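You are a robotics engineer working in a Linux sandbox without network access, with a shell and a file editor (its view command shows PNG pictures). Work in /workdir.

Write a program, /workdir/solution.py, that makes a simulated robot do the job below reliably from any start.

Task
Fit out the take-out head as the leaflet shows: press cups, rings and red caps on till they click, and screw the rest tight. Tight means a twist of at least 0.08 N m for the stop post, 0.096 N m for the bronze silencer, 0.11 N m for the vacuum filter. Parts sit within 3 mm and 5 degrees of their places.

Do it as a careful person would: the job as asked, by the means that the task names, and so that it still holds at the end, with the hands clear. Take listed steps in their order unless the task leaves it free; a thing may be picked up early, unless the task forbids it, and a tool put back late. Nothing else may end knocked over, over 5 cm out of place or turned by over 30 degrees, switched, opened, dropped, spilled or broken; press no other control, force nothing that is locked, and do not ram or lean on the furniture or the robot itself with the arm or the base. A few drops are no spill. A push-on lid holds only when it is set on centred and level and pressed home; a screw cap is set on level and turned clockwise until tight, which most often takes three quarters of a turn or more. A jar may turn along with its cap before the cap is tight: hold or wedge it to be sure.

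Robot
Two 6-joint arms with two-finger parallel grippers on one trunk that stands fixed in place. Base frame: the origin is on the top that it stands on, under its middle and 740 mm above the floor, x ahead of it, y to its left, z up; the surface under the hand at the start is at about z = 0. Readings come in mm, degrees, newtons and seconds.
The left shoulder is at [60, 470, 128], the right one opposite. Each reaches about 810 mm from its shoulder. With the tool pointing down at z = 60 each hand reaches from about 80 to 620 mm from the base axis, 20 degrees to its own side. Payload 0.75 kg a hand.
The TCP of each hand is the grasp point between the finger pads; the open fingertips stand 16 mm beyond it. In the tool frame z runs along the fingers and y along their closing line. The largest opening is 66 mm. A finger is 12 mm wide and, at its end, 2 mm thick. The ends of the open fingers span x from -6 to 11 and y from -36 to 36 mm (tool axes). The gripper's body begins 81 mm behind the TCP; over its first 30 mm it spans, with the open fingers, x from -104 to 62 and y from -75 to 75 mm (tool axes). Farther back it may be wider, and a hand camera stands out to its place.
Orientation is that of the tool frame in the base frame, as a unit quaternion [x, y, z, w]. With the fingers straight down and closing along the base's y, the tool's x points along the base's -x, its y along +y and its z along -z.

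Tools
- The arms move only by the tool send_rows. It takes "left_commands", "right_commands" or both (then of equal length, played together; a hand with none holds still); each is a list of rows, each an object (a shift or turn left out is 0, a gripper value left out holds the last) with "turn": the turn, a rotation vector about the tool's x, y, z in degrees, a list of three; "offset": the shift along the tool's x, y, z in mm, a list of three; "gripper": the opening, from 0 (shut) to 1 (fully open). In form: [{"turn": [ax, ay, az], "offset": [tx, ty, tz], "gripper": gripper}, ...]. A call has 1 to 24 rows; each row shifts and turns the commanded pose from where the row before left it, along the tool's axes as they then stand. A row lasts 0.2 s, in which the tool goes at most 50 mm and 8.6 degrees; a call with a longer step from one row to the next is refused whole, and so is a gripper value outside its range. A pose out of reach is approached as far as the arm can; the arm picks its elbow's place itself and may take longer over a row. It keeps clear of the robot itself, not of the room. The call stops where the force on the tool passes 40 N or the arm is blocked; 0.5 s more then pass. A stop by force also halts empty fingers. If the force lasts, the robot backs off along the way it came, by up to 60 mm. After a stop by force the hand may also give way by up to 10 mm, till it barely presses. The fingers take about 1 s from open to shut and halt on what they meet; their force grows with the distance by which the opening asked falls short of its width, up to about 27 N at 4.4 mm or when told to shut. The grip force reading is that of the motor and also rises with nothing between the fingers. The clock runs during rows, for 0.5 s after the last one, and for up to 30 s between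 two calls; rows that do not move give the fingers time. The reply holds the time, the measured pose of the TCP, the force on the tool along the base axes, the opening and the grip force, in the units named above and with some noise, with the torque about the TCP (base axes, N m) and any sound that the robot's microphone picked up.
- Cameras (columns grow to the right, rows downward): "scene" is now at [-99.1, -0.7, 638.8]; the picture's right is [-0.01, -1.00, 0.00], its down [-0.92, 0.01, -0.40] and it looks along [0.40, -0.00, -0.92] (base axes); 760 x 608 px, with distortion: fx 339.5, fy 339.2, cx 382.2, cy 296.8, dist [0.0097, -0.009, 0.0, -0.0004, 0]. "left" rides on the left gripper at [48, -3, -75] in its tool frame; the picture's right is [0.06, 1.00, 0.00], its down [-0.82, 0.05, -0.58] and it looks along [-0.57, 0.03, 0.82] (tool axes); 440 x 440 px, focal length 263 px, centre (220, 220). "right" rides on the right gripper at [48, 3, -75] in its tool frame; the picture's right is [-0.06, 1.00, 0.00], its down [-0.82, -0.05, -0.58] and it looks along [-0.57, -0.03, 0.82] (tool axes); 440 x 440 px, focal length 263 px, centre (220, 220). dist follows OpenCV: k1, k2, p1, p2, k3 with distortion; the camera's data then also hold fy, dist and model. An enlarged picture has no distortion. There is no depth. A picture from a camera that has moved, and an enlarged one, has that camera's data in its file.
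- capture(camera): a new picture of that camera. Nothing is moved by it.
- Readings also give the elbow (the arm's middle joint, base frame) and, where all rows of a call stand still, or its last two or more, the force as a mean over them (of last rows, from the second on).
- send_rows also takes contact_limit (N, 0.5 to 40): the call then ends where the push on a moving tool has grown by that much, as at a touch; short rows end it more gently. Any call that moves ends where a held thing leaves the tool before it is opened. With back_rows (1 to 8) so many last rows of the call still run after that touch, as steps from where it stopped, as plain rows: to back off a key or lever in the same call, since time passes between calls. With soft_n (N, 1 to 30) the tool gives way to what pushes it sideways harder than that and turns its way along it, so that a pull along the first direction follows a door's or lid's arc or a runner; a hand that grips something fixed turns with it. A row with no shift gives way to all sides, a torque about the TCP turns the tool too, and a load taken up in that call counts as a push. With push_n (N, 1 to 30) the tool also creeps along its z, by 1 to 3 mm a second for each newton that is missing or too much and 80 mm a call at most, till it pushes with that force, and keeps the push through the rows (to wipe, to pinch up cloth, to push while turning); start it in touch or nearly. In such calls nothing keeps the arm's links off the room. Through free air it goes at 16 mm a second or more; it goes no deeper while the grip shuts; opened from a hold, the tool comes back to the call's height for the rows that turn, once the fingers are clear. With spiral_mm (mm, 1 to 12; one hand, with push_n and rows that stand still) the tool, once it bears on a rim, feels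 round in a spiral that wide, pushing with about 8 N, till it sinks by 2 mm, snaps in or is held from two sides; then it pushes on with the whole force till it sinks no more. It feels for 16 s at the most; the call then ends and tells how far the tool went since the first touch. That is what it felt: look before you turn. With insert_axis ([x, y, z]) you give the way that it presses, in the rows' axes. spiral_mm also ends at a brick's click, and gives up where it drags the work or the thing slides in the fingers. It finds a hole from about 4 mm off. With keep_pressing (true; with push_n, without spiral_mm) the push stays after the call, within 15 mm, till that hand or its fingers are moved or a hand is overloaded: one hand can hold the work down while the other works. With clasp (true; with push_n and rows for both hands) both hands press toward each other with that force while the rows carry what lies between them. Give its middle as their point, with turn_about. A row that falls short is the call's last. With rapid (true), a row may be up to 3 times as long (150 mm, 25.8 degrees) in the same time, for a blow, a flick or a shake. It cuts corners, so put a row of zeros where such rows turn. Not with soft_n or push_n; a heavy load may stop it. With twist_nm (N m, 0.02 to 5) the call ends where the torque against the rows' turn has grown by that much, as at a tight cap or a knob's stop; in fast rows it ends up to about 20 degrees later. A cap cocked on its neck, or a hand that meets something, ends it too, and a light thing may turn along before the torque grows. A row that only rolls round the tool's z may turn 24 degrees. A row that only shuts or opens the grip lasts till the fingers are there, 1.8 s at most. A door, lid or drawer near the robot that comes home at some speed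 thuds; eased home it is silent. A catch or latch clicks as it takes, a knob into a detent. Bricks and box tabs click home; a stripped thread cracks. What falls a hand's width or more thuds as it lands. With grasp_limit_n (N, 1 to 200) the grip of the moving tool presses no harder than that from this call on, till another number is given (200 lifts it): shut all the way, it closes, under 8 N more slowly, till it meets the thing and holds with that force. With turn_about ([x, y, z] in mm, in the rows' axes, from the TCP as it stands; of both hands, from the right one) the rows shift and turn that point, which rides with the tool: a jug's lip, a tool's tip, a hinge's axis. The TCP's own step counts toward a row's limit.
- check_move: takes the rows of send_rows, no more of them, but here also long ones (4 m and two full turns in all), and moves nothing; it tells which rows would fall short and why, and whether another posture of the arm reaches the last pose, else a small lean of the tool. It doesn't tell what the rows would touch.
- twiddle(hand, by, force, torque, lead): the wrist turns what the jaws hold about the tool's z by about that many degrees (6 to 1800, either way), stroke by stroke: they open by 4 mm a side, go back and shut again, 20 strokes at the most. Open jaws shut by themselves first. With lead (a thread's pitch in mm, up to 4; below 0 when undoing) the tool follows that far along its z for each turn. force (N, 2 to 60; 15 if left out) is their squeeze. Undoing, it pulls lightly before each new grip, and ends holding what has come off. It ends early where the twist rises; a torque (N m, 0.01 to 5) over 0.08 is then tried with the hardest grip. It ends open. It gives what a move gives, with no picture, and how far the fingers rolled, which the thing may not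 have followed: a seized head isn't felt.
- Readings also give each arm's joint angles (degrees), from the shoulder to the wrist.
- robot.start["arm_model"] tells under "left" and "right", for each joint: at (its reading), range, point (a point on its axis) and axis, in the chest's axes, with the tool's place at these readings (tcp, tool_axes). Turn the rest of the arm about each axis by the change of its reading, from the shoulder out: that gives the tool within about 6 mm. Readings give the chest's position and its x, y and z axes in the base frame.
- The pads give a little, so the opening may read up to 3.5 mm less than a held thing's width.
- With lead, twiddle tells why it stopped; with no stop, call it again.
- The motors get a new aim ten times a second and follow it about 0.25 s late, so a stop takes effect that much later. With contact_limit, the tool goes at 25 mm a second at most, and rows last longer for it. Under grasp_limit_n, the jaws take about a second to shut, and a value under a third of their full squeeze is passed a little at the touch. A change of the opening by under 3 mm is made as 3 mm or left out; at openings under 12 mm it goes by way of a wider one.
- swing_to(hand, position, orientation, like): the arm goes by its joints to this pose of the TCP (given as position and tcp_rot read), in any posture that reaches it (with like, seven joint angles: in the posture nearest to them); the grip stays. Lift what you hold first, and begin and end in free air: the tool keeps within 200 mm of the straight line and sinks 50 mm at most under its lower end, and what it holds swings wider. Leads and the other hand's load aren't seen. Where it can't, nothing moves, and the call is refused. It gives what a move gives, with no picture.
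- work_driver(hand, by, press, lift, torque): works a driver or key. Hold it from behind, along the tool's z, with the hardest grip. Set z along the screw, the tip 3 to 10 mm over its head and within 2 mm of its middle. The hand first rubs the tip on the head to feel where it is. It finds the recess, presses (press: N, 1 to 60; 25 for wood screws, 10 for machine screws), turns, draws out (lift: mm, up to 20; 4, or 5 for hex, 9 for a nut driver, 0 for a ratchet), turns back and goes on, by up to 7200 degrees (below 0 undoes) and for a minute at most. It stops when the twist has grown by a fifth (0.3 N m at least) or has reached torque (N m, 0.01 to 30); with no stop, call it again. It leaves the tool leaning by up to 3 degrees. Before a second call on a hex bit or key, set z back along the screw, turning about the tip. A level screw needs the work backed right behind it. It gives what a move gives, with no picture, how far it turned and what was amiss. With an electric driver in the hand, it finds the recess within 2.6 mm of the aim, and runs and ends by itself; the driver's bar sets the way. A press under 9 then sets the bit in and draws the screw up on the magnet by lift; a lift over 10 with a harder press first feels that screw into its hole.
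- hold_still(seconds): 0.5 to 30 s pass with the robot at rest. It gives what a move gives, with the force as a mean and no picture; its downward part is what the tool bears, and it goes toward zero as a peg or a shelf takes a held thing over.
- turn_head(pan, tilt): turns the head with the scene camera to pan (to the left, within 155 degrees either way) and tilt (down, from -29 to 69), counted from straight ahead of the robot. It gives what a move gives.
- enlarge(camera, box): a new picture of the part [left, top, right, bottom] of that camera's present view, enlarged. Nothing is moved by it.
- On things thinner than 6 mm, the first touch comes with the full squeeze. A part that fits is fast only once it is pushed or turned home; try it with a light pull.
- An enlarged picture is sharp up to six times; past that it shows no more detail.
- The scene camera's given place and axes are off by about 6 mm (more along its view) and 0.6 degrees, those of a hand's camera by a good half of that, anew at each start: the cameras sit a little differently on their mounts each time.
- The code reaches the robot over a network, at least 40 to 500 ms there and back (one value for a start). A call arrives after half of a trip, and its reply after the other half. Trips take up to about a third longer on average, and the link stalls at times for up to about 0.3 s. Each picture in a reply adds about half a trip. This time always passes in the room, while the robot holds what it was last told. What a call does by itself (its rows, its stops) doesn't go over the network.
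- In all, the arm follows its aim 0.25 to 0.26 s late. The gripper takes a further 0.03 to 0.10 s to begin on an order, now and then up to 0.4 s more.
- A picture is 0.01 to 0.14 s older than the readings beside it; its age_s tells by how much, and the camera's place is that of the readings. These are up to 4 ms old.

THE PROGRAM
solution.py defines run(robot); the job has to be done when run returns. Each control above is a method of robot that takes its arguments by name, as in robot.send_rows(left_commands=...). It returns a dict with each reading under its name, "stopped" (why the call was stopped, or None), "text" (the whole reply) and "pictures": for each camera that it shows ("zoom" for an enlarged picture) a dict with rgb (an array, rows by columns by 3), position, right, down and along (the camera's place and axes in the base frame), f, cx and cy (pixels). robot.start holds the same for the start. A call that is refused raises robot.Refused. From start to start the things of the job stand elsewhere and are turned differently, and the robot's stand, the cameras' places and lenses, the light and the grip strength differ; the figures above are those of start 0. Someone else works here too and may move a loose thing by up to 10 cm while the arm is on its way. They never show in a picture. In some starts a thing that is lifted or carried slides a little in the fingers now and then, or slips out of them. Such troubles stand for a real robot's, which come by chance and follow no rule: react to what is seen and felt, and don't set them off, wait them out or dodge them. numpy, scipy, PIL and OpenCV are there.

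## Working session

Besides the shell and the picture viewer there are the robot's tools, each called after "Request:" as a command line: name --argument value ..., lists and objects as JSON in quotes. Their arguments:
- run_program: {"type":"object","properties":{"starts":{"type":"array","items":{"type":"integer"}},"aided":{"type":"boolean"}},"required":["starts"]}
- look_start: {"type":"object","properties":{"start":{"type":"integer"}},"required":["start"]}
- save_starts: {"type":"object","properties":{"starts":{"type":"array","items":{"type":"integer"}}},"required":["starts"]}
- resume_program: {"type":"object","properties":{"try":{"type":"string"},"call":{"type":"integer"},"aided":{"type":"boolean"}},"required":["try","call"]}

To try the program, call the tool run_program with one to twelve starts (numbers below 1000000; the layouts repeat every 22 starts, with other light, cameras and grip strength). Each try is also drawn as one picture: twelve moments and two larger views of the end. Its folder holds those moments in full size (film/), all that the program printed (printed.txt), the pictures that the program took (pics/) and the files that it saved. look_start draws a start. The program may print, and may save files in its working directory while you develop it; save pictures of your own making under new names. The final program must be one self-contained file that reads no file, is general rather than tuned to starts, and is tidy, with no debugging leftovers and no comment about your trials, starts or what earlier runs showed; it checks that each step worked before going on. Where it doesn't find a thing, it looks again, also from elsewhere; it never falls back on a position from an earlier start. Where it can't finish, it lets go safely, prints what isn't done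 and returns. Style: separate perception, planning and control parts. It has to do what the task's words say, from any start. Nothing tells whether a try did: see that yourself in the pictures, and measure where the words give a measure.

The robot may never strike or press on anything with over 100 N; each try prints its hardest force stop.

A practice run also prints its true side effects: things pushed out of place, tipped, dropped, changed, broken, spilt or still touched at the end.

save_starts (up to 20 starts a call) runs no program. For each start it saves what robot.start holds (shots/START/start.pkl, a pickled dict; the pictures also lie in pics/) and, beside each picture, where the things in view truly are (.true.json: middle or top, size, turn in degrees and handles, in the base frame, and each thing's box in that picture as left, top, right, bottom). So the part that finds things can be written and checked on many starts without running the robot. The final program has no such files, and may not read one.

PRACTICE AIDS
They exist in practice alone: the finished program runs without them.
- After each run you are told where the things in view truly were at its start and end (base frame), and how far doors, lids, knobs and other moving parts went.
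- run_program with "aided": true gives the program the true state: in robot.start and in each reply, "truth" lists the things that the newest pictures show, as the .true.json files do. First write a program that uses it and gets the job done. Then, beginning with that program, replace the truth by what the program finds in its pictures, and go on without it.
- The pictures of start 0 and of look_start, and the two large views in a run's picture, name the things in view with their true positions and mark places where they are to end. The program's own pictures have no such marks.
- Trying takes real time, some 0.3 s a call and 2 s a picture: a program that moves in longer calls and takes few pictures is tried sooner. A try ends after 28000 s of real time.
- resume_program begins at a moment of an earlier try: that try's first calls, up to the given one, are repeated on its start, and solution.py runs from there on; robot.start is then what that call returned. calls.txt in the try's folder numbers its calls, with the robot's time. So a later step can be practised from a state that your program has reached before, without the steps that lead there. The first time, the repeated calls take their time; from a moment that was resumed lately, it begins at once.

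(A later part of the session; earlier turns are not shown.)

```bash
cd /workdir && wc -l src/*.py dev/*.py && cat b.sh && cat src/a_geom.py src/b_things.py
```

```text
   112 src/a_geom.py
   307 src/b_things.py
   237 src/c_see.py
   277 src/d_eyes.py
   208 src/e_plan.py
   155 src/f_arm.py
   269 src/g_job.py
    14 dev/a1.py
    19 dev/a10.py
    18 dev/a11.py
    19 dev/a12.py
    15 dev/a13.py
    17 dev/a14.py
    14 dev/a15.py
    19 dev/a16.py
    18 dev/a17.py
     6 dev/a18.py
     8 dev/a19.py
    11 dev/a2.py
    85 dev/a3.py
    23 dev/a4.py
    29 dev/a5.py
    34 dev/a6.py
    17 dev/a7.py
    11 dev/a8.py
    52 dev/a9.py
    10 dev/b1.py
    16 dev/b10.py
    10 dev/b2.py
    14 dev/b3.py
    10 dev/b4.py
     7 dev/b5.py
    34 dev/b6.py
     8 dev/b7.py
    15 dev/b8.py
    15 dev/b9.py
    48 dev/base.py
    62 dev/dbg.py
    14 dev/e10.py
    25 dev/e11.py
    14 dev/e2.py
    22 dev/e3.py
    18 dev/e4.py
    22 dev/e5.py
    19 dev/e6.py
     9 dev/e7.py
    24 dev/e8.py
    19 dev/e9.py
    70 dev/fit.py
    26 dev/kin.py
    16 dev/lib.py
     3 dev/only_prepare.py
   107 dev/p.py
    25 dev/replay.py
    10 dev/resume.py
    11 dev/snap.py
     9 dev/sub.py
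   178 dev/x.py
    10 dev/x1.py
  2894 total
cd /workdir && cat src/*.py dev/dbg.py "$@" > solution.py && python3 -c "import ast;ast.parse(open('solution.py').read())"
"""Fits out the take-out head: cups, rings and caps are pressed on, the rest is screwed tight.

The file has four parts: the models of the things and of the arms, perception, planning and control.
Lengths are in mm and angles in degrees; a frame is a 4 x 4 matrix.
"""
from dataclasses import dataclass, field

import cv2
import numpy as np
from scipy.spatial.transform import Rotation

# ======================================================================================================
# Geometry
# ======================================================================================================

inv = np.linalg.inv
norm = np.linalg.norm


def frame(position=(0, 0, 0), turn=(0, 0, 0)):
    """The frame with this origin and rotation vector."""
    result = np.eye(4)
    result[:3, :3] = cv2.Rodrigues(np.radians(np.array(turn, float)))[0]
    result[:3, 3] = position
    return result


def frame_of(axes, position):
    result = np.eye(4)
    result[:3, :3] = Rotation.from_matrix(axes).as_matrix()
    result[:3, 3] = position
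    return result


def nudge(step):
    """The frame for a six-vector of shift and turn."""
    return frame(step[:3], step[3:])


def step_of(pose):
    return np.r_[pose[:3, 3], Rotation.from_matrix(pose[:3, :3]).as_rotvec(degrees=True)]


def carry(pose, points):
    return np.asarray(points, float) @ pose[:3, :3].T + pose[:3, 3]


def raised(pose, height):
    return frame((0, 0, height)) @ pose


def between(start, end, share):
    pose = start @ frame(turn=step_of(inv(start) @ end)[3:] * share)
    pose[:3, 3] = start[:3, 3] + (end[:3, 3] - start[:3, 3]) * share
    return pose


def pointing_down(position, yaw):
    """The tool with its fingers down; at yaw 0 they close along y and the camera looks ahead."""
    return frame(position, (0, 0, yaw)) @ np.diag([-1.0, 1, -1, 1])


def yaw_of(tool):
    return np.degrees(np.arctan2(-tool[0, 1], tool[1, 1]))


def wrapped(angle):
    return (angle + 180) % 360 - 180


def unit(vectors):
    return vectors / np.maximum(norm(vectors, axis=-1, keepdims=True), 1e-9)


class Chain:
    """The six joints of an arm."""
    JOINTS = [0, 1, 3, 4, 5, 6]

    def __init__(self, model, chest):
        self.rest = np.array(model['at'])[self.JOINTS]
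        self.limits = np.array(model['range'])[self.JOINTS]
        self.points = carry(chest, np.array(model['point'])[self.JOINTS])
        self.axes = unit(np.array(model['axis'])[self.JOINTS]) @ chest[:3, :3].T
        self.tool = chest @ frame_of(np.array(model['tool_axes']).T, model['tcp'])
        self.shoulder = self.points[1]

    def solve(self, angles):
        """The tool's frame, its Jacobian (mm and degrees for each degree) and the joints' places."""
        pose, axes, points = np.eye(4), [], []
        for axis, point, angle in zip(self.axes, self.points, angles - self.rest):
            axes.append(pose[:3, :3] @ axis)
            points.append(carry(pose, point))
            link = frame(turn=axis * angle)
            link[:3, 3] = point - link[:3, :3] @ point
            pose = pose @ link
        pose, axes, points = pose @ self.tool, np.array(axes), np.array(points)
        return pose, np.vstack([np.radians(np.cross(axes, pose[:3, 3] - points).T), axes.T]), points

    def forward(self, angles):
        return self.solve(angles)[0]

    def inverse(self, goal, angles):
        """The joint angles for this tool frame that lie nearest to the given ones."""
        angles = np.array(angles, float)
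        for _ in range(30):
            pose, jacobian, _ = self.solve(angles)
            miss = np.r_[goal[:3, 3] - pose[:3, 3], step_of(goal @ inv(pose))[3:]]
            change = np.linalg.solve(jacobian, miss)
            angles += change * min(1, 25 / max(abs(change).max(), 1e-9))
            if abs(change).max() < 1e-3:
                break
        return angles


# ======================================================================================================
# The things of the job
# ======================================================================================================

def ramp(value, low, high):
    return np.clip((value - low) / (high - low), 0, 1)


# Each colour tells from 0 to 1 how well a tone fits it. A tone is log(r / g), log(b / g) and brightness.

def green(red, blue, light):
    return (ramp(-(red + blue) / 2, 0.06, 0.11) * ramp(-red, 0.02, 0.08) * ramp(blue, -0.55, -0.4)
            * ramp(-blue, -0.04, 0.03) * ramp(light, 15, 28))


def pale(red, blue, light):
    return ramp(abs(red + blue) / 2, 0.13, 0.08) * ramp(abs(red - blue), 0.35, 0.25) * ramp(light, 55, 80)


def dark(red, blue, light):
    return ramp(light, 85, 62) * ramp(np.hypot(red, blue), 0.5, 0.3) * ramp(-(red + blue) / 2 * light, 13, 8)


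def grey(red, blue, light):
    return ramp(abs(red + blue) / 2, 0.15, 0.09) * ramp(abs(red - blue), 0.4, 0.3)


def cup_blue(red, blue, light):
    return ramp(blue - red, 0.55, 0.85) * ramp(blue, 0.2, 0.35)


def cap_red(red, blue, light):
    return ramp(red, 0.5, 0.7) * ramp(blue, -0.5, -0.35)


def brass(red, blue, light):
    return ramp(-blue, 0.33, 0.5) * ramp(red, -0.05, 0.08)


def bronze(red, blue, light):
    return brass(red, blue, light) * ramp(-blue, 1.4, 1.15)


def yellow(red, blue, light):
    return ramp(-blue, 0.85, 1.15) * ramp(red, -0.05, 0.08)


def dark_or_brass(red, blue, light):
    return np.maximum(dark(red, blue, light), brass(red, blue, light))


def mirroring_brass(red, blue, light):
    return ramp(-blue, 0.35, 0.5) * ramp(red - blue, 0.25, 0.4)


@dataclass
class Edges:
    """Points on a body's outline with their outward normals, and the colours expected on either side."""
    points: np.ndarray
    normals: np.ndarray
    inside: object = None
    outside: object = None

    def where(self, keep):
        return Edges(self.points[keep], self.normals[keep], self.inside, self.outside)


def edges_along(points, tangents, outwards, eye, inside=None, outside=None):
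    normals = unit(np.cross(tangents, eye - points))
    return Edges(points, normals * np.sign((normals * outwards).sum(1))[:, None], inside, outside)


class Solid:
    """A body turned about z, given by (radius, height) pairs from its foot up.

    Creases are circles that show on it. The foot is a height and the colour below it, None if that is
    no use for finding it. The bore is the radius and height of a hole through it.
    """

    def __init__(self, profile, colour=None, creases=(), foot=(-1, None), bore=None):
        self.profile, self.colour = np.array(profile, float), colour
        self.creases, self.foot, self.bore = creases, foot, bore
        self.radius, self.height = self.profile.max(0)
        self.levels = np.union1d(self.profile[:, 1], np.linspace(self.profile[0, 1], self.height, 30))

    def radius_at(self, heights):
        return np.interp(heights, self.profile[:, 1], self.profile[:, 0], left=-9, right=-9)

    def hides(self, points, eye, margin, or_behind=False):
        """Whether the body, grown by the margin, lies on the way from each point to the eye."""
        rays = eye - points
        at_levels = (self.levels - points[:, 2:]) / np.where(abs(rays[:, 2:]) < 1e-6, 1e-6, rays[:, 2:])
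        nearest = -(points[:, :2] * rays[:, :2]).sum(1) / np.maximum((rays[:, :2] ** 2).sum(1), 1e-6)
        shares = np.c_[at_levels, nearest]
        radii = np.c_[np.tile(self.radius_at(self.levels), (len(points), 1)),
                      self.radius_at(points[:, 2] + nearest * rays[:, 2])]
        hit = np.hypot(points[:, :1] + shares * rays[:, :1], points[:, 1:2] + shares * rays[:, 1:2]) < radii + margin
        return (hit if or_behind else hit & (shares > 2e-3)).any(1)

    @staticmethod
    def circle(radius, height, spacing):
        angles = np.linspace(0, 2 * np.pi, max(12, int(2 * np.pi * radius / spacing)), endpoint=False)
        outwards = np.c_[np.cos(angles), np.sin(angles), 0 * angles]
        return outwards * radius + (0, 0, height), np.cross((0, 0, 1), outwards), outwards

    def silhouette(self, eye, spacing):
        pieces = []
        for radius, height in self.profile:
            points, tangents, _ = self.circle(radius, height, spacing)
            pieces.append((points, tangents, points - (0, 0, (self.height + self.profile[0, 1]) / 2)))
        for (low_r, low_z), (high_r, high_z) in zip(self.profile, self.profile[1:]):
            if high_z - low_z < 0.8:
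                continue
            cosine = (low_r - (low_r - high_r) / (high_z - low_z) * (eye[2] - low_z)) / max(norm(eye[:2]), 1e-6)
            count = max(1, int((high_z - low_z) / spacing))
            for side in (1, -1) if abs(cosine) < 1 else ():
                angle = np.arctan2(eye[1], eye[0]) + side * np.arccos(cosine)
                outward = np.array([np.cos(angle), np.sin(angle), 0])
                along = outward * (high_r - low_r) + (0, 0, high_z - low_z)
                points = outward * low_r + (0, 0, low_z) + np.outer((np.arange(count) + 0.5) / count, along)
                pieces.append((points, np.tile(along, (count, 1)), np.tile(outward, (count, 1))))
        edges = edges_along(*map(np.vstack, zip(*pieces)), eye, self.colour)
        return edges.where(~self.hides(edges.points, eye, -0.04, or_behind=True))

    def outline(self, eye, spacing):
        """All edges that show from the eye's place."""
        silhouette = self.silhouette(eye, spacing)
        low = (silhouette.points[:, 2] < self.foot[0]) & (eye[2] > 0 or self.foot[1] is not None)
        found = [silhouette.where(~low)]
        if self.foot[1]:
            found.append(Edges(silhouette.points[low], silhouette.normals[low], self.foot[1]))
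        for crease in self.creases:
            edges = edges_along(*self.circle(*crease, spacing), eye)
            found.append(edges.where(~self.hides(edges.points, eye, -0.3)))
        if self.bore and abs(eye[2] - self.height / 2) > self.height + 0.6 * norm(eye[:2]):
            radius, top = self.bore
            mouth = top if eye[2] > 0 else 0
            for height in (0, top):
                edges = edges_along(*self.circle(radius, height, spacing), eye)
                crossing = edges.points + (eye - edges.points) * (mouth - height) / (eye[2] - height)
                found.append(edges.where(norm(crossing[:, :2], axis=1) < radius + 0.01))
        return found

    def hull(self):
        return np.vstack([self.circle(radius, height, 4)[0] for radius, height in self.profile])


@dataclass(eq=False)
class Kind:
    name: str
    solid: Solid
    mark: object        # the colour by which it is found
    pin: Solid          # what it goes on
    seat: float         # height of its foot when it is home
    entry: float        # how far above its seat it first meets its pin
    hold: float         # height of the fingertips above its foot in a grasp
    twist: float = 0.0  # N m that make it tight; 0 for a part that is pressed on
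    squash: float = 1.0  # its width in a full grip as a share of its free width


PLATE_TOP, PLATE_BOTTOM, PLATE_HALF = 32.0, 20.0, np.array([55.6, 139.45])

CUP = Kind('suction cup', Solid([(8.5, 0), (8.5, 11), (10.5, 13.5), (7.5, 16), (10.5, 18.5), (7.5, 20), (11, 25)],
                                cup_blue, [(11, 25)]),
           cup_blue, Solid([(4, 39), (4, 48), (2.7, 50)], brass), seat=39, entry=11, hold=5, squash=0.7)
RING = Kind('centring ring', Solid([(19.5, 0), (19.5, 35.5), (19, 36)], pale, foot=(7, None), bore=(14.3, 33)),
            pale, Solid([(14, 32), (14, 37.7), (12.7, 39)]), seat=32, entry=7, hold=17)
CAP = Kind('blanking cap', Solid([(7.5, 0), (7.5, 7), (7.75, 7.3), (7.75, 17), (7.5, 17.3), (7.5, 19), (6.5, 20)],
                                 cap_red, [(6.5, 20)]),
           cap_red, Solid([(3, 32), (3, 41), (1.7, 43)]), seat=32, entry=11, hold=8)
SILENCER = Kind('bronze silencer', Solid([(11, 0), (11, 7.5), (10.5, 7.8), (10.5, 21.7), (8, 35.8), (6, 38)],
                                         brass, [(6, 38), (8, 35.8), (10.5, 7.7)], foot=(8, mirroring_brass)),
                bronze, Solid([(4, 32), (4, 38), (3, 40)], brass), seat=32, entry=8, hold=13, twist=0.096)
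FILTER = Kind('vacuum filter', Solid([(15, 0), (15.2, 9.5), (14.5, 10), (14.5, 36), (12, 40)],
                                     brass, [(12, 40), (14.6, 10)], foot=(10.5, dark_or_brass)),
              yellow, Solid([(6, 32), (6, 38), (5, 40)], brass), seat=32, entry=8, hold=14, twist=0.11)
POST = Kind('stop post', Solid([(9.5, 0), (9.5, 19), (9.75, 19.3), (9.75, 38), (9.5, 38.3), (9.5, 40), (8, 42)],
                               dark, [(8, 42)]),
            dark, Solid([(3, 32), (3, 38), (2, 40)]), seat=32, entry=8, hold=13, twist=0.08)
KINDS = (CUP, RING, CAP, SILENCER, FILTER, POST)


@dataclass(eq=False)
class Site:
    """A place on the plate, in the plate's frame: x toward the row of pins, y along the rows."""
    kind: Kind
    x: float
    y: float
    filled: bool = False
    done: bool = False

    @property
    def base(self):
        return np.array([self.x, self.y, 0.0])

    @property
    def seat(self):
        return frame((self.x, self.y, self.kind.seat))


def leaflet_sites():
    """The places in the order of the leaflet's steps."""
    return ([Site(kind, -28, y) for kind in (CUP, RING) for y in (-102, -34, 34, 102)]
            + [Site(CAP, 36, -22), Site(CAP, 36, 22), Site(SILENCER, 36, -72), Site(FILTER, 36, 70),
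               Site(POST, 36, -124), Site(POST, 36, 124)])


@dataclass(eq=False)
class Part:
    """A loose part; its frame has the origin in its foot and z along its axis."""
    kind: Kind
    pose: np.ndarray
    quality: float = 1.0

    @property
    def middle(self):
        return carry(self.pose, (0, 0, self.kind.solid.height / 2))

    @property
    def upright(self):
        return self.pose[2, 2] > 0.9


LEAFLET_HALF, LEAFLET_TOP, LEAFLET_DEPTH = 210, np.array([142, 0, 265]), 193
POLE_FOOT = Solid([(48.5, 0), (48.5, 55)], grey)
POLE_BLOCKS, POLE_RADIUS = ((50, 68), (36, 112)), 16   # radius and top of each block
POLE_ENDS = np.array([(0, 0, 105), (-110, 0, 600.0)])


def box_points(xs, ys, zs):
    return np.stack(np.meshgrid(xs, ys, zs), -1).reshape(-1, 3).astype(float)


def plate_solids(sites):
    """The pins and fitted parts that show on the plate, each with its place."""
    ringed = {site.y for site in sites if site.kind is RING and site.filled}
    return [(site.kind.solid, site.seat[:3, 3]) if site.filled else (site.kind.pin, site.base)
            for site in sites if not (site.kind is CUP and site.y in ringed)]


def plate_outline(sites, eye, spacing):
    solids = plate_solids(sites)
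    rim = []
    for axis, side in ((0, 1), (0, -1), (1, 1), (1, -1)):
        outward, along, length = np.eye(3)[axis] * side, np.eye(3)[1 - axis], PLATE_HALF[1 - axis] - 4
        if eye @ outward < PLATE_HALF[axis] - 3:
            points = outward * PLATE_HALF[axis] + (0, 0, PLATE_TOP) + np.outer(np.arange(-length, length, 2 * spacing), along)
            rim.append(edges_along(points, along, outward, eye, grey, green))
    groups = [(None, edges) for edges in rim]
    for index, (solid, place) in enumerate(solids):
        for edges in solid.outline(eye - place, spacing):
            edges.points = edges.points + place
            groups.append((index, edges.where(edges.points[:, 2] > place[2] + solid.profile[0, 1] + 0.5)))
    points = np.vstack([edges.points for _, edges in groups])
    owners = np.concatenate([np.full(len(edges.points), -1 if owner is None else owner) for owner, edges in groups])
    hidden = np.zeros(len(points), bool)
    for index, (solid, place) in enumerate(solids):
        near = (owners != index) & (norm((points - place)[:, :2], axis=1) < solid.radius + 2 * solid.height)
        hidden[near] |= solid.hides(points[near] - place, eye - place, 1.0)
    cuts = np.cumsum([len(edges.points) for _, edges in groups])[:-1]
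    return [edges.where(~gone) for (_, edges), gone in zip(groups, np.split(hidden, cuts))]


def finger_outline(opening, eye):
    """The edges of both fingers that stand out in a hand camera's picture, in the tool frame."""
    found = []
    for side in (1, -1):
        near, far, outer, near_root, far_root = (np.array([x, side * (opening / 2 + y), z]) for x, y, z in (
            (8.5, -0.1, 14.85), (-1.25, -0.1, 14.9), (8.5, 1.35, 14.85), (14.2, 15.7, -15), (-12.35, 3.1, -15)))
        for start, end, outward, count in ((near, far, -side, 6), (outer, near_root, side, 16), (far, far_root, -side, 16)):
            points = start + np.outer(np.linspace(0.15, 0.85, count), end - start)
            found.append(edges_along(points, end - start, np.array([0, outward, 0]), eye, dark))
    return found


def finger_hulls(opening):
    """Convex point sets in the tool frame that cover what the fingers hide from the hand's camera."""
    blade = [(9.5, -0.8, 16), (9.5, 2.5, 16), (-2.5, -0.8, 16), (-2.5, 2.5, 16), (-25, 5, -45), (22, 32, -45),
             (-25, 60, -45), (18, 4, -45), (-32, 6, -66), (18, 40, -60)]
    root = [(19, 14, -24), (19, 40, -30), (19, 60, -45), (-25, 6, -45), (-32, 6, -66), (18, 40, -60)]
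    return [(np.array(points) + (0, opening / 2, 0)) * (1, side, 1) for points in (blade, root) for side in (1, -1)]


def plate_marks(sites, inset):
    """Points of the plate and of the table round it, with the colour that each should show and a weight."""
    def rim(grown, height):
        x, y = PLATE_HALF + grown
        return np.vstack([box_points((-x, x), np.linspace(-y, y, 12), height),
                          box_points(np.linspace(-x, x, 6), (-y, y), height)])

    marks = [(rim(-inset, PLATE_TOP), grey, 1), (rim(inset, PLATE_TOP - 5), green, 1)]
    coloured = [(solid, place) for solid, place in plate_solids(sites) if solid.colour not in (None, pale)]
    return marks + [(solid.circle(0.6 * solid.radius, solid.height - 3, 9)[0] + place, solid.colour, 1 / len(coloured))
                    for solid, place in coloured]


def leaflet_marks():
    """The same for the leaflet, whose frame lies in the middle of its front edge with x pointing behind it."""
    up, ends = unit(LEAFLET_TOP), np.array([-LEAFLET_HALF, LEAFLET_HALF])
    edge, slope = box_points(0, np.linspace(*ends, 24), 0), np.outer(np.linspace(15, 280, 8), up)

    def sides(share):
        return np.vstack([slope + (0, end * share, 0) for end in ends])

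    return [(edge + 8 * up, pale, 2), (edge - (10, 0, 0), green, 2), (sides(0.96), pale, 1), (sides(1.05), green, 1)]
```

```bash
cd /workdir && cat src/e_plan.py src/f_arm.py
```

```text
# ======================================================================================================
# Planning
# ======================================================================================================

TIP = 15.5             # how far the fingertips stand beyond the TCP
TRAVEL_HEIGHT = 135    # of the TCP; what it holds then clears everything on the plate
REACH = 540            # from the shoulder, as far as the arm works well with its fingers down
ROLL_LIMIT = 160
CORRIDOR = 250         # at this distance from its shoulder a hand can swing round freely
PARKED = np.array([230, 0, 230, 0, 0, 0.0])


# A stance gives the tool's pose round its shoulder: radius, azimuth, height, roll, sway and lean.

def tools_at(chain, stances):
    radius, azimuth, height, roll, sway, lean = np.atleast_2d(stances).T
    tools = np.tile(np.eye(4), (len(radius), 1, 1))
    tools[:, :3, :3] = Rotation.from_euler('ZXY', np.c_[azimuth + roll, sway, lean + 180], degrees=True).as_matrix()
    tools[:, :2, 3] = chain.shoulder[:2] + radius[:, None] * np.c_[np.cos(np.radians(azimuth)), np.sin(np.radians(azimuth))]
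    tools[:, 2, 3] = height
    return tools


def stance_over(chain, point, roll=0.0, lean=0.0):
    x, y = point[:2] - chain.shoulder[:2]
    return np.array([np.hypot(x, y), np.degrees(np.arctan2(y, x)), point[2], roll, 0, lean])


def stance_of(chain, tool):
    stance = stance_over(chain, tool[:3, 3])
    yaw, stance[4], stance[5] = Rotation.from_matrix(tool[:3, :3] * (-1, 1, -1)).as_euler('ZXY', degrees=True)
    stance[3] = wrapped(yaw - stance[1])
    return stance


def holding(chain, place, in_hand, roll, lean):
    """The tool's frame that brings a point of the tool frame to this place."""
    tool = tools_at(chain, stance_over(chain, place, roll, lean))[0]
    tool[:3, 3] -= tool[:3, :3] @ in_hand
    return tool


def hand_shape(opening, held=None):
    """Points on the hand, and on what it holds, in the tool frame."""
    fingers = [(2.5 + across * (5.5 + 0.3 * up), side * (opening / 2 + out), 16 - up)
               for up in (0, 6, 13, 21, 30, 45, 70) for across in (-1, 0, 1) for side in (1, -1)
               for out in (0.1 * up, 2 + min(0.47 * up, 22))]
    rail = box_points((-33, 0, 33), about(77, 11), (-78, -105))
    camera = box_points((45, 62), (-12, 12), (-72, -100))
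    motor = box_points(np.linspace(-122, -50, 6), about(32, 16), (-100, -145))
    wrist = [Solid.circle(45, height, 20)[0] for height in (-150, -200, -240)]
    return np.vstack([fingers, rail, camera, motor, *wrist] + ([carry(held.pose, held.kind.solid.hull())] if held else []))


class Room:
    """What the hands have to keep clear of."""

    def __init__(self, eyes, without=None):
        self.to_plate = inv(eyes.plate)
        self.to_leaflet = None if eyes.leaflet is None else inv(eyes.leaflet)
        posts = [(0, 0, *block) for block in POLE_BLOCKS]
        for chain in eyes.calibration.chains.values():
            posts += [(*chain.shoulder[:2], 110, 20), (*chain.shoulder[:2], 76, 175)]
        for solid, place in plate_solids([site for site in eyes.sites if site is not without]):
            posts.append((*carry(eyes.plate, place)[:2], solid.radius, place[2] + solid.height))
        for part in eyes.parts:
            if part is not without:
                hull = carry(part.pose, part.kind.solid.hull())
                posts.append((*part.middle[:2], norm((hull - part.middle)[:, :2], axis=1).max(), hull[:, 2].max()))
        self.posts = np.array(posts)

    def distance(self, points):
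        """From each point to the nearest obstacle; the table and the plate count from 6 mm under their tops."""
        along = POLE_ENDS[1] - POLE_ENDS[0]
        on_pole = POLE_ENDS[0] + np.outer(np.clip((points - POLE_ENDS[0]) @ along / (along @ along), 0, 1), along)
        local = carry(self.to_plate, points)
        distances = [norm(points - on_pole, axis=1) - POLE_RADIUS - 8, 3 * points[:, 2] + 6,
                     np.maximum((abs(local[:, :2]) - PLATE_HALF).max(1), 3 * (local[:, 2] - PLATE_TOP) + 6)]
        if self.to_leaflet is not None:
            x, y, z = carry(self.to_leaflet, points).T
            up = unit(LEAFLET_TOP)
            distances.append(np.max([z * up[0] - x * up[2], abs(y) - LEAFLET_HALF, z - LEAFLET_TOP[2], x - LEAFLET_DEPTH], 0) - 6)
        distances, low = np.min(distances, 0), points[:, 2] < 200
        x, y, radius, top = self.posts.T
        beside = np.hypot(points[low, :1] - x, points[low, 1:2] - y) - radius
        distances[low] = np.minimum(distances[low], np.maximum(beside, points[low, 2:] - top).min(1))
        return distances

    def clearance(self, tools, shape):
        return np.array([self.distance(carry(tool, shape)).min() for tool in tools])

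    def clearance_above(self, tool, shape):
        """The least clearance on the way straight down to this frame."""
        heights = np.linspace(0, max(TRAVEL_HEIGHT - tool[2, 3], 0), 4)
        return self.clearance([raised(tool, height) for height in heights], shape).min()


def stances_through(corners):
    """Steps from stance to stance that are short enough for a row each."""
    steps = []
    for start, end in zip(corners, corners[1:]):
        radius, azimuth, height, roll, sway, lean = end - start
        way = norm([radius, np.radians(azimuth) * max(start[0], end[0]), height])
        count = int(np.ceil(max(way / 30, norm([azimuth + roll, sway, lean]) / 7)))
        steps += [start + (end - start) * (index + 1) / count for index in range(count)]
    return np.array(steps or corners[-1:])


def plan_route(room, chain, shape, start, goal):
    """The stances of a clear way at travelling height: direct, or drawn in toward the shoulder."""
    options = [[start, goal]]
    for radius in (min(start[0], goal[0]), 340, CORRIDOR):
        for rolls in ((start[3], goal[3]), (start[3],) * 2, (goal[3],) * 2, (0, 0)):
            first, second = start.copy(), goal.copy()
            first[0], second[0], (first[3], second[3]) = radius, radius, rolls
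            options.append([start, first, second, goal])
    best, least = None, np.inf
    for corners in options:
        stances = stances_through(corners)
        if len(stances) < least:
            cost = len(stances) + (np.maximum(18 - room.clearance(tools_at(chain, stances), shape), 0) ** 2).sum() / 10
            if cost < least:
                best, least = stances, cost
    return best


def wide_opening(kind):
    return 2 * kind.solid.radius + 14


def grasp_point(kind):
    """Where a standing part's axis is to pass the fingertips, in the tool frame."""
    return np.array([0.0 if kind.twist else 1.0, 0, TIP])


def grasp_of(chain, part, roll, lean):
    return holding(chain, part.pose[:3, 3] + (0, 0, part.kind.hold), grasp_point(part.kind), roll, lean)


def ranked_turns(room, tool_for, shape, leans=(0,), wanted=0):
    """Rolls and leans with their clearances, the best first."""
    options = [(roll, lean, room.clearance_above(tool_for(roll, lean), shape))
               for lean in leans for roll in about(ROLL_LIMIT - 10, 15)]
    return sorted(options, key=lambda option: abs(option[0] - wanted) / 40 + abs(option[1]) / 3 - min(option[2], 12))


def plan_grasps(room, chain, part):
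    return ranked_turns(room, lambda roll, lean: grasp_of(chain, part, roll, lean),
                        hand_shape(wide_opening(part.kind)), leans=(0, -10, 10, -20, 20))


def pivot_of(held):
    """By how much a held part is turned about the closing line of the fingers."""
    return np.degrees(np.arctan2(held.pose[0, 2], -held.pose[2, 2]))


def placing(chain, held, place, roll):
    """The tool's frame that stands the held part upright at this place."""
    return holding(chain, place, held.pose[:3, 3], roll, pivot_of(held) if abs(pivot_of(held)) > 2 else 0)


def plan_stroke(room, chain, kind, seat):
    """The rolls between which the hand can turn freely on a screwed part, the higher first."""
    rolls = about(ROLL_LIMIT, 10)
    tools = [grasp_of(chain, Part(kind, frame(seat)), roll, 0) for roll in rolls]
    shape = hand_shape(wide_opening(kind))
    clearances = np.minimum([room.clearance_above(tool, shape[shape[:, 2] < -60]) - 8 for tool in tools],
                            room.clearance(tools, shape))
    spans = [(high, low) for high in range(len(rolls)) for low in range(max(high - 24, 0), high - 5)]
    high, low = max(spans, key=lambda span: 4 * min(clearances[span[1]:span[0] + 1].min(), 5) + span[0] - span[1]
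                    - abs(rolls[span[0]] + rolls[span[1]]) / 100)
    return rolls[high], rolls[low]


def distance_from(chain, point):
    return norm(point[:2] - chain.shoulder[:2])


def plan_spot(room, plate, chains, kind):
    """A free place to stand a part on, within good reach of these arms."""
    table = box_points(np.arange(60, 440, 12), about(400, 12), 0)
    places = np.vstack([table, carry(plate, box_points(about(40, 4), about(124, 4), PLATE_TOP))])
    on_table = np.arange(len(places)) < len(table)
    space = room.distance(places + (0, 0, 8)) - kind.solid.radius + np.where(on_table, 0, 6)
    reach = np.max([norm(places[:, :2] - chain.shoulder[:2], axis=1) for chain in chains], 0)
    costs = np.maximum(reach - REACH + 30, 0) / 3 - np.minimum(space, 20) + np.where(on_table, 0, 8)
    options = []
    for _ in range(6):
        index = costs.argmin()
        part = Part(kind, frame(places[index]))
        clearance = min(plan_grasps(room, chain, part)[0][2] for chain in chains)
        options.append((costs[index] - 2 * min(clearance, 10), index))
        costs[norm(places - places[index], axis=1) < 25] = np.inf
    return places[min(options)[1]]


def plan_looks(room, chain, plate):
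    """Stances that show the plate from different sides, to calibrate the arm by."""
    near_half = carry(plate, (0, 50 * np.sign(carry(inv(plate), chain.shoulder)[1]), 0))
    radius, azimuth = stance_over(chain, near_half)[:2]
    looks = []
    for back, height, wanted, lean in ((10, 215, 0, 0), (0, 150, 70, 0), (0, 150, -70, 0), (150, 150, 0, -25)):
        options = [np.array([min(radius, 480) - back, azimuth, height, roll, 0, lean]) for roll in about(90, 15)]
        clearances = room.clearance(tools_at(chain, options), hand_shape(66))
        looks.append(options[np.argmax(np.minimum(clearances, 35) - abs(about(90, 15) - wanted) / 15)])
    return looks


# ======================================================================================================
# Control
# ======================================================================================================

class Arm:
    """Moves one arm. Its joints are soft and stick, so their aims lead the wanted angles by a modelled lag."""
    FULL_OPENING = 66
    EASING = (1.15, 1, 0.7, 0.45, 0.25, 0.12, 0.04, 0)
    RUN_UP = np.array([0.4, -0.6, 0, 0.8, 0.5, 1.0])                    # so that each joint arrives from one side
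    SOFTNESS = np.degrees([0, 1 / 125, 0.7 / 190, 0, 0, 0])             # of the joints that push, for each N m
    SLACK = np.array([0, 0.7, 0.35, 0, 0, 0])                           # by this the push goes before the arm rises

    def __init__(self, robot, side, calibration):
        self.robot, self.side, self.calibration, self.chain = robot, side, calibration, calibration.chains[side]
        self.angles = np.array(robot.start[side + '_joint angles'])[Chain.JOINTS]
        self.note(robot.start)
        self.aim, self.headings, self.drift = self.angles.copy(), np.ones(6), np.zeros(6)
        self.held = None

    def note_tool(self, tool):
        self.angles = self.chain.inverse(tool, self.angles)

    def note(self, reply):
        self.angles = np.array(reply[self.side + '_joint angles'])[Chain.JOINTS]
        self.note_tool(frame_of(Rotation.from_quat(reply[self.side + '_tcp_rot']).as_matrix(), reply[self.side + '_position']))
        self.opening, self.twist = reply[self.side + '_grip_width'], reply[self.side + '_ft_torque'][2]
        self.text, self.stopped = reply['text'], reply['stopped']

    @property
    def tool(self):
        return self.chain.forward(self.angles + self.calibration.offsets(self.side))

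    @property
    def stance(self):
        return stance_of(self.chain, self.tool)

    @property
    def shape(self):
        return hand_shape(self.opening, self.held)

    def path_through(self, tools):
        """The joint readings at which the tool truly has these frames."""
        offsets, path = self.calibration.offsets(self.side), [self.angles]
        for tool in tools:
            path.append(self.chain.inverse(tool, path[-1] + offsets) - offsets)
        return path[1:]

    def lag(self, angles, headings):
        """By how much the joints come to rest off their aims after moving these ways."""
        radius = distance_from(self.chain, self.chain.forward(angles)[:3, 3])
        return self.drift + np.where(
            headings > 0, [-0.1, -0.41 + 0.0012 * radius, -0.1, -0.24, -0.3, -0.2],
            [0.06, min(2.3, 0.12 + 0.0048 * radius), 0.87 + 0.0017 * max(0, radius - 400), 0.22, 0.28, 0.07])

    def rows_to(self, aims, longest=45, sharpest=8):
        rows, start = [], self.chain.forward(self.aim)
        for end in map(self.chain.forward, aims):
            whole = step_of(inv(start) @ end)
            count = max(1, int(np.ceil(max(norm(whole[:3]) / longest, norm(whole[3:]) / sharpest))))
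            poses = [between(start, end, index / count) for index in range(count + 1)]
            steps = [step_of(inv(before) @ after) for before, after in zip(poses, poses[1:])]
            rows += [{'offset': step[:3].tolist(), 'turn': step[3:].tolist()} for step in steps]
            start = end
        return rows

    def send(self, rows, aim, may_stop=False, **options):
        """Plays rows that lead to this aim."""
        for first in range(0, len(rows), 24):
            self.note(self.robot.send_rows(**{self.side + '_commands': rows[first:first + 24]}, **options))
            if self.stopped or 'out of reach' in self.text:
                self.aim, self.drift = self.angles.copy(), np.zeros(6)
                shortfall = norm(self.chain.forward(aim)[:3, 3] - self.chain.forward(self.angles)[:3, 3])
                if not may_stop and (self.stopped or shortfall > 20):
                    raise Mishap(f'the {self.side} arm was stopped: {self.stopped or "out of reach"}')
                return
        self.aim = aim

    def can_reach(self, tools):
        path = self.path_through(tools)
        if ((path < self.chain.limits[:, 0] + 1) | (path > self.chain.limits[:, 1] - 1)).any():
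            return False
        rows = self.rows_to(path, longest=900, sharpest=60)
        return 'fall short' not in self.robot.check_move(**{self.side + '_commands': rows})['text']

    def follow(self, path):
        aims, before = [], self.angles
        for angles in path:
            headings = np.where(abs(angles - before) > 0.02, np.sign(angles - before), self.headings)
            if not aims and (headings != self.headings)[1:3].any():
                aims.append(self.aim + 0.85 * (self.lag(before, self.headings) - self.lag(before, headings)))
            aims.append(angles - self.lag(angles, headings))
            self.headings, before = headings, angles
        self.send(self.rows_to(aims), aims[-1])

    def glide(self, stances):
        self.follow(self.path_through(tools_at(self.chain, stances)))

    def shift_to(self, goal, step):
        start = self.tool
        count = max(1, int(np.ceil(norm(goal[:3, 3] - start[:3, 3]) / step)))
        self.follow(self.path_through([between(start, goal, (index + 1) / count) for index in range(count)]))

    def rise_to(self, height):
        """Goes straight up, slowly at first."""
        start = self.tool
        way = height - start[2, 3]
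        if way > 3:
            heights = [share for share in (3, 6, 10, 15, 22, 32, 45, 65, 90) if share < way - 2] + [way]
            self.follow(self.path_through([raised(start, share) for share in heights]))

    def settle(self, goal, tolerance, rise=20, tries=6):
        """Comes down on the goal again and again, learning the aims' drift, till it arrives closely enough."""
        end, high = self.path_through([goal, raised(goal, rise)])
        drifts = []
        for _ in range(tries):
            if self.tool[2, 3] < goal[2, 3] + rise - 5:
                self.shift_to(raised(goal, 0.6 * rise), 4)
            self.follow([end + (high - end + self.RUN_UP) * share for share in self.EASING])
            drifts.append(self.drift + self.angles - self.aim - self.lag(end, self.headings))
            self.drift = np.mean(drifts[-2:], 0)
            miss = self.tool[:3, 3] - goal[:3, 3]
            if norm(miss[:2]) < tolerance and abs(miss[2]) < 1 + tolerance:
                break
        self.resting_lag = self.angles - self.aim
        if norm(miss) > 3 + tolerance:
            raise Mishap(f'the {self.side} arm does not get to its goal')

    def bear(self, goal, sink=0.0, force=0.0):
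        """After settling, goes on down over the goal by a step from where the tool is, and pushes with a force."""
        angles, = self.path_through([raised(goal, self.tool[2, 3] - sink - goal[2, 3])])
        torques = -np.degrees(self.chain.solve(angles)[1][2]) / 1000 * force
        aim = angles - self.resting_lag + self.SOFTNESS * torques
        self.send(self.rows_to([aim], 10), aim, may_stop=True)

    def ease(self):
        """Takes the push off and leaves the tool where it is."""
        aim = self.angles - self.resting_lag - self.SLACK
        self.send(self.rows_to([aim], 10), aim, may_stop=True)

    def roll(self, angle, **options):
        """Turns clockwise as seen from above, by the last joint alone."""
        count = int(np.ceil(abs(angle) / 20))
        sense = -np.sign(self.chain.solve(self.angles)[1][5, 5])
        self.headings[5] = sense * np.sign(angle)
        self.send([{'turn': [0, 0, float(angle / count)]}] * count, self.aim + np.eye(6)[5] * sense * angle,
                  may_stop=True, **options)

    def grip(self, opening):
        self.send([{'gripper': float(min(opening / self.FULL_OPENING, 1))}], self.aim, may_stop=True)

    @property
    def clicked(self):
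        return any(line.startswith('heard') and ('snap' in line or 'click' in line) for line in self.text.split('\n'))
```

```bash
cd /workdir && cat src/g_job.py
```

```text
class Job:
    HOVER = 60   # how far above a grasp the hand looks at the part
    ATTEMPTS = 5

    def __init__(self, robot):
        self.eyes = Eyes(robot)
        self.calibration = self.eyes.calibration
        self.arms = [Arm(robot, side, self.calibration) for side in SIDES]

    # Getting about

    def travel(self, arm, goal):
        """Takes a hand to this stance, or to travelling height above it, with the other hand out of the way."""
        if goal is not PARKED:
            self.make_room_for(arm)
        arm.rise_to(TRAVEL_HEIGHT)
        goal = np.r_[goal[:2], max(goal[2], TRAVEL_HEIGHT), goal[3:]]
        arm.glide(plan_route(Room(self.eyes), arm.chain, arm.shape, arm.stance, goal))

    def park(self, arm):
        if abs(arm.stance - PARKED)[:3].max() > 20:
            self.travel(arm, PARKED)

    def make_room_for(self, arm):
        for other in self.arms:
            if other is not arm:
                self.park(other)

    def hover(self, arm, tool):
        self.travel(arm, stance_of(arm.chain, tool))
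        arm.settle(tool, 4, tries=3)

    def reachable(self, arm, options, tool_for):
        """The first of these rolls and leans with which the arm can come straight down."""
        self.make_room_for(arm)
        for roll, lean, clearance in options[:25]:
            tool = tool_for(roll, lean)
            high = raised(tool, max(TRAVEL_HEIGHT - tool[2, 3], 0))
            inward = [np.r_[CORRIDOR, stance[1], 200, 0, 0, 0] for stance in (arm.stance, stance_of(arm.chain, tool))]
            if clearance > -1 and arm.can_reach([*tools_at(arm.chain, inward), high, tool]):
                return roll, lean
        raise Mishap(f'there is no clear way for the {arm.side} hand')

    def survey(self):
        for arm in self.arms:
            self.park(arm)
        self.eyes.survey()

    def prepare(self):
        """Clears the view, then calibrates each arm on the plate."""
        for arm in self.arms:
            start = arm.stance
            arm.glide(stances_through([start, np.r_[CORRIDOR, start[1:]], PARKED]))
        self.eyes.survey()
        for arm in self.arms:
            good = 0
            for stance in plan_looks(Room(self.eyes), arm.chain, self.eyes.plate):
                self.travel(arm, stance)
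                arm.settle(tools_at(arm.chain, stance)[0], 25, tries=1)
                good += self.eyes.sight_plate(self.eyes.hand_view(arm, calibrate=not good), lost=not good)
            if good < 2:
                raise Mishap(f'the {arm.side} camera does not find the plate')
        self.calibration.loosen(0)
        self.survey()

    # Handling a part

    def pick(self, arm, part):
        kind = part.kind
        arm.grip(wide_opening(kind))
        for _ in range(3):
            room = Room(self.eyes, without=part)
            roll, lean = self.reachable(arm, plan_grasps(room, arm.chain, part),
                                        lambda roll, lean: grasp_of(arm.chain, part, roll, lean))
            planned = grasp_of(arm.chain, part, roll, lean)
            self.hover(arm, raised(planned, self.HOVER))
            part = self.eyes.sight_around(self.eyes.hand_view(arm, close=False), part)
            grasp = grasp_of(arm.chain, part, roll, lean)
            clearance = Room(self.eyes, without=part).clearance_above(grasp, arm.shape)
            if norm((grasp - planned)[:3, 3]) < 15 and clearance > min(room.clearance_above(planned, arm.shape) - 1, 4):
                break
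        for _ in range(2):
            arm.settle(grasp, 0.8, rise=30, tries=4)
            part = self.eyes.sight_again(self.eyes.hand_view(arm, wide=False), part)
            grasp = grasp_of(arm.chain, part, roll, lean)
            if norm((grasp - arm.tool)[:3, 3]) < 2:
                break
        arm.grip(0)
        if arm.opening < 0.8 * kind.solid.radius:
            raise Mishap(f'the fingers missed the {kind.name}')
        self.eyes.parts.remove(part)
        foot = carry(inv(arm.tool), part.pose[:3, 3]) * (1, 0, 1)
        arm.held = Part(kind, frame(foot, (0, 180 - lean, 0)))
        arm.rise_to(TRAVEL_HEIGHT)
        self.check_hold(arm)

    def check_hold(self, arm):
        if arm.opening < 0.8 * arm.held.kind.solid.radius:
            raise Mishap(f'the {arm.held.kind.name} has slipped out of the fingers')

    def let_go(self, arm):
        arm.ease()
        kind, arm.held = arm.held.kind, None
        arm.grip(2 * kind.solid.radius + 10)

    def set_down(self, arm, place):
        """Stands the held part on a free place."""
        kind = arm.held.kind

        def tool_for(roll, lean=0):
            return placing(arm.chain, arm.held, place, roll)

        roll, _ = self.reachable(arm, ranked_turns(Room(self.eyes), tool_for, hand_shape(wide_opening(kind))), tool_for)
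        self.hover(arm, raised(tool_for(roll), 45))
        self.eyes.sight_held(self.eyes.hand_view(arm, wide=False), arm)
        goal = tool_for(roll)
        arm.settle(raised(goal, 4), 1.5)
        self.lower(arm, goal, -1.5)
        part = Part(kind, frame(place))
        self.let_go(arm)
        self.eyes.parts.append(part)
        arm.rise_to(TRAVEL_HEIGHT)
        return part

    def lower(self, arm, goal, depth=0.0):
        """Lets the tool sink without force till it rests on something or is at this height over the goal."""
        for _ in range(24):
            height = arm.tool[2, 3] - goal[2, 3]
            if height < depth + 0.3 or arm.clicked:
                break
            arm.bear(goal, sink=min(2.5 if height < 15 else 5, height - depth + 0.5))
            if arm.tool[2, 3] - goal[2, 3] > height - 0.5:
                break
        return arm.tool[2, 3] - goal[2, 3]

    def line_up(self, arm, site, roll):
        """Brings the held part just over its pin. Gives the tool's frame for the part in its seat."""
        kind = site.kind
        above = (CUP.seat + CUP.solid.height - RING.seat if kind is RING else kind.entry) + 1.5

        def goal():
            return placing(arm.chain, arm.held, carry(self.eyes.plate, site.seat[:3, 3]), roll)

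        self.hover(arm, raised(goal(), max(kind.entry + 35, above + 20)))
        self.check_hold(arm)
        view = self.eyes.hand_view(arm)
        self.eyes.sight_held(view, arm)
        self.calibration.loosen(2, arm.side)
        if not self.eyes.sight_plate(view):
            raise Mishap('the plate is not where it was')
        for _ in range(3):
            aimed = goal()
            arm.settle(raised(aimed, above), 0.4)
            self.eyes.sight_held(self.eyes.hand_view(arm, wide=False), arm)
            if norm((goal() - aimed)[:2, 3]) < 0.7:
                break
        return goal()

    def press(self, arm, goal, most):
        """Pushes harder and harder till the part clicks home. Tells whether it did."""
        self.lower(arm, goal)
        for force in np.arange(2, most + 1, 2):
            if arm.clicked or arm.stopped or arm.tool[2, 3] < goal[2, 3] - 4:
                break
            arm.bear(goal, sink=1, force=force)
        return arm.clicked

    def press_on(self, arm, site):
        def tool_for(roll, lean=0):
            return placing(arm.chain, arm.held, carry(self.eyes.plate, site.seat[:3, 3]), roll)

        options = ranked_turns(Room(self.eyes, without=site), tool_for, hand_shape(wide_opening(site.kind)))
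        goal = self.line_up(arm, site, self.reachable(arm, options, tool_for)[0])
        clicked = self.press(arm, goal, 24)
        self.let_go(arm)
        return clicked

    def screw_on(self, arm, site):
        kind, seat = site.kind, carry(self.eyes.plate, site.seat[:3, 3])
        first, last = plan_stroke(Room(self.eyes, without=site), arm.chain, kind, seat)
        goal = self.line_up(arm, site, first)
        self.lower(arm, goal)
        arm.bear(goal, sink=1, force=2)
        for stroke in range(int(1900 // (first - last)) + 1):
            arm.roll(first - last, twist_nm=kind.twist + 0.01)
            if arm.stopped:
                break
            if stroke == 0:
                arm.ease()
            arm.grip(2 * kind.solid.radius + 9)
            arm.roll(last - first)
            arm.grip(0)
        else:
            self.let_go(arm)
            return False
        twist = 0
        for _ in range(6):
            arm.roll(5)
            twist = max(twist, arm.twist)
            if twist > 1.6 * kind.twist + 0.08:
                break
        arm.held = None
        arm.grip(2 * kind.solid.radius + 10)
        return twist > kind.twist + 0.07

    def inspect(self, arm, site):
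        """Rises off a part and gives how far it stands above its seat, or None if it isn't on its pin."""
        arm.rise_to(arm.tool[2, 3] + 45)
        self.calibration.loosen(3, arm.side)
        return self.eyes.sight_fitted(self.eyes.hand_view(arm), site)

    # The whole job

    def nearest_arm(self, point):
        return min(self.arms, key=lambda arm: distance_from(arm.chain, point))

    def fit(self, site):
        seat = carry(self.eyes.plate, site.seat[:3, 3])
        parts = [part for part in self.eyes.parts if part.kind is site.kind and part.upright]
        if not parts:
            raise Mishap(f'no loose {site.kind.name} is to be seen')
        part = min(parts, key=lambda part: norm(part.middle - seat))
        arm = self.nearest_arm(part.middle)
        self.pick(arm, part)
        if distance_from(arm.chain, seat) > REACH:
            spot = plan_spot(Room(self.eyes), self.eyes.plate, [arm.chain for arm in self.arms], site.kind)
            part = self.set_down(arm, spot)
            arm = self.nearest_arm(seat)
            self.pick(arm, part)
        home = (self.screw_on if site.kind.twist else self.press_on)(arm, site)
        gap = self.inspect(arm, site)
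        site.done = home and gap is not None and gap < 2
        if not site.done:
            raise Mishap(f'the {site.kind.name} is not home')

    def recover(self):
        for arm in self.arms:
            if arm.held and arm.opening > 0.8 * arm.held.kind.solid.radius:
                self.set_down(arm, plan_spot(Room(self.eyes), self.eyes.plate, [arm.chain], arm.held.kind))
            arm.held = None
            arm.grip(max(arm.opening, 30))
        self.survey()

    def do(self):
        self.prepare()
        for site in self.eyes.sites:
            for _ in range(self.ATTEMPTS):
                try:
                    self.fit(site)
                    break
                except Mishap as mishap:
                    print(f'{mishap}; looking again')
                    if site.filled:
                        break
                    self.recover()
        for arm in self.arms:
            self.park(arm)


def run(robot):
    job = Job(robot)
    try:
        job.do()
    except (Mishap, robot.Refused) as trouble:
        print(f'Stopped: {trouble}')
    missing = [site.kind.name for site in job.eyes.sites if not site.done]
    print('Not done: ' + ', '.join(missing) if missing else 'The take-out head is fitted out.')
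```

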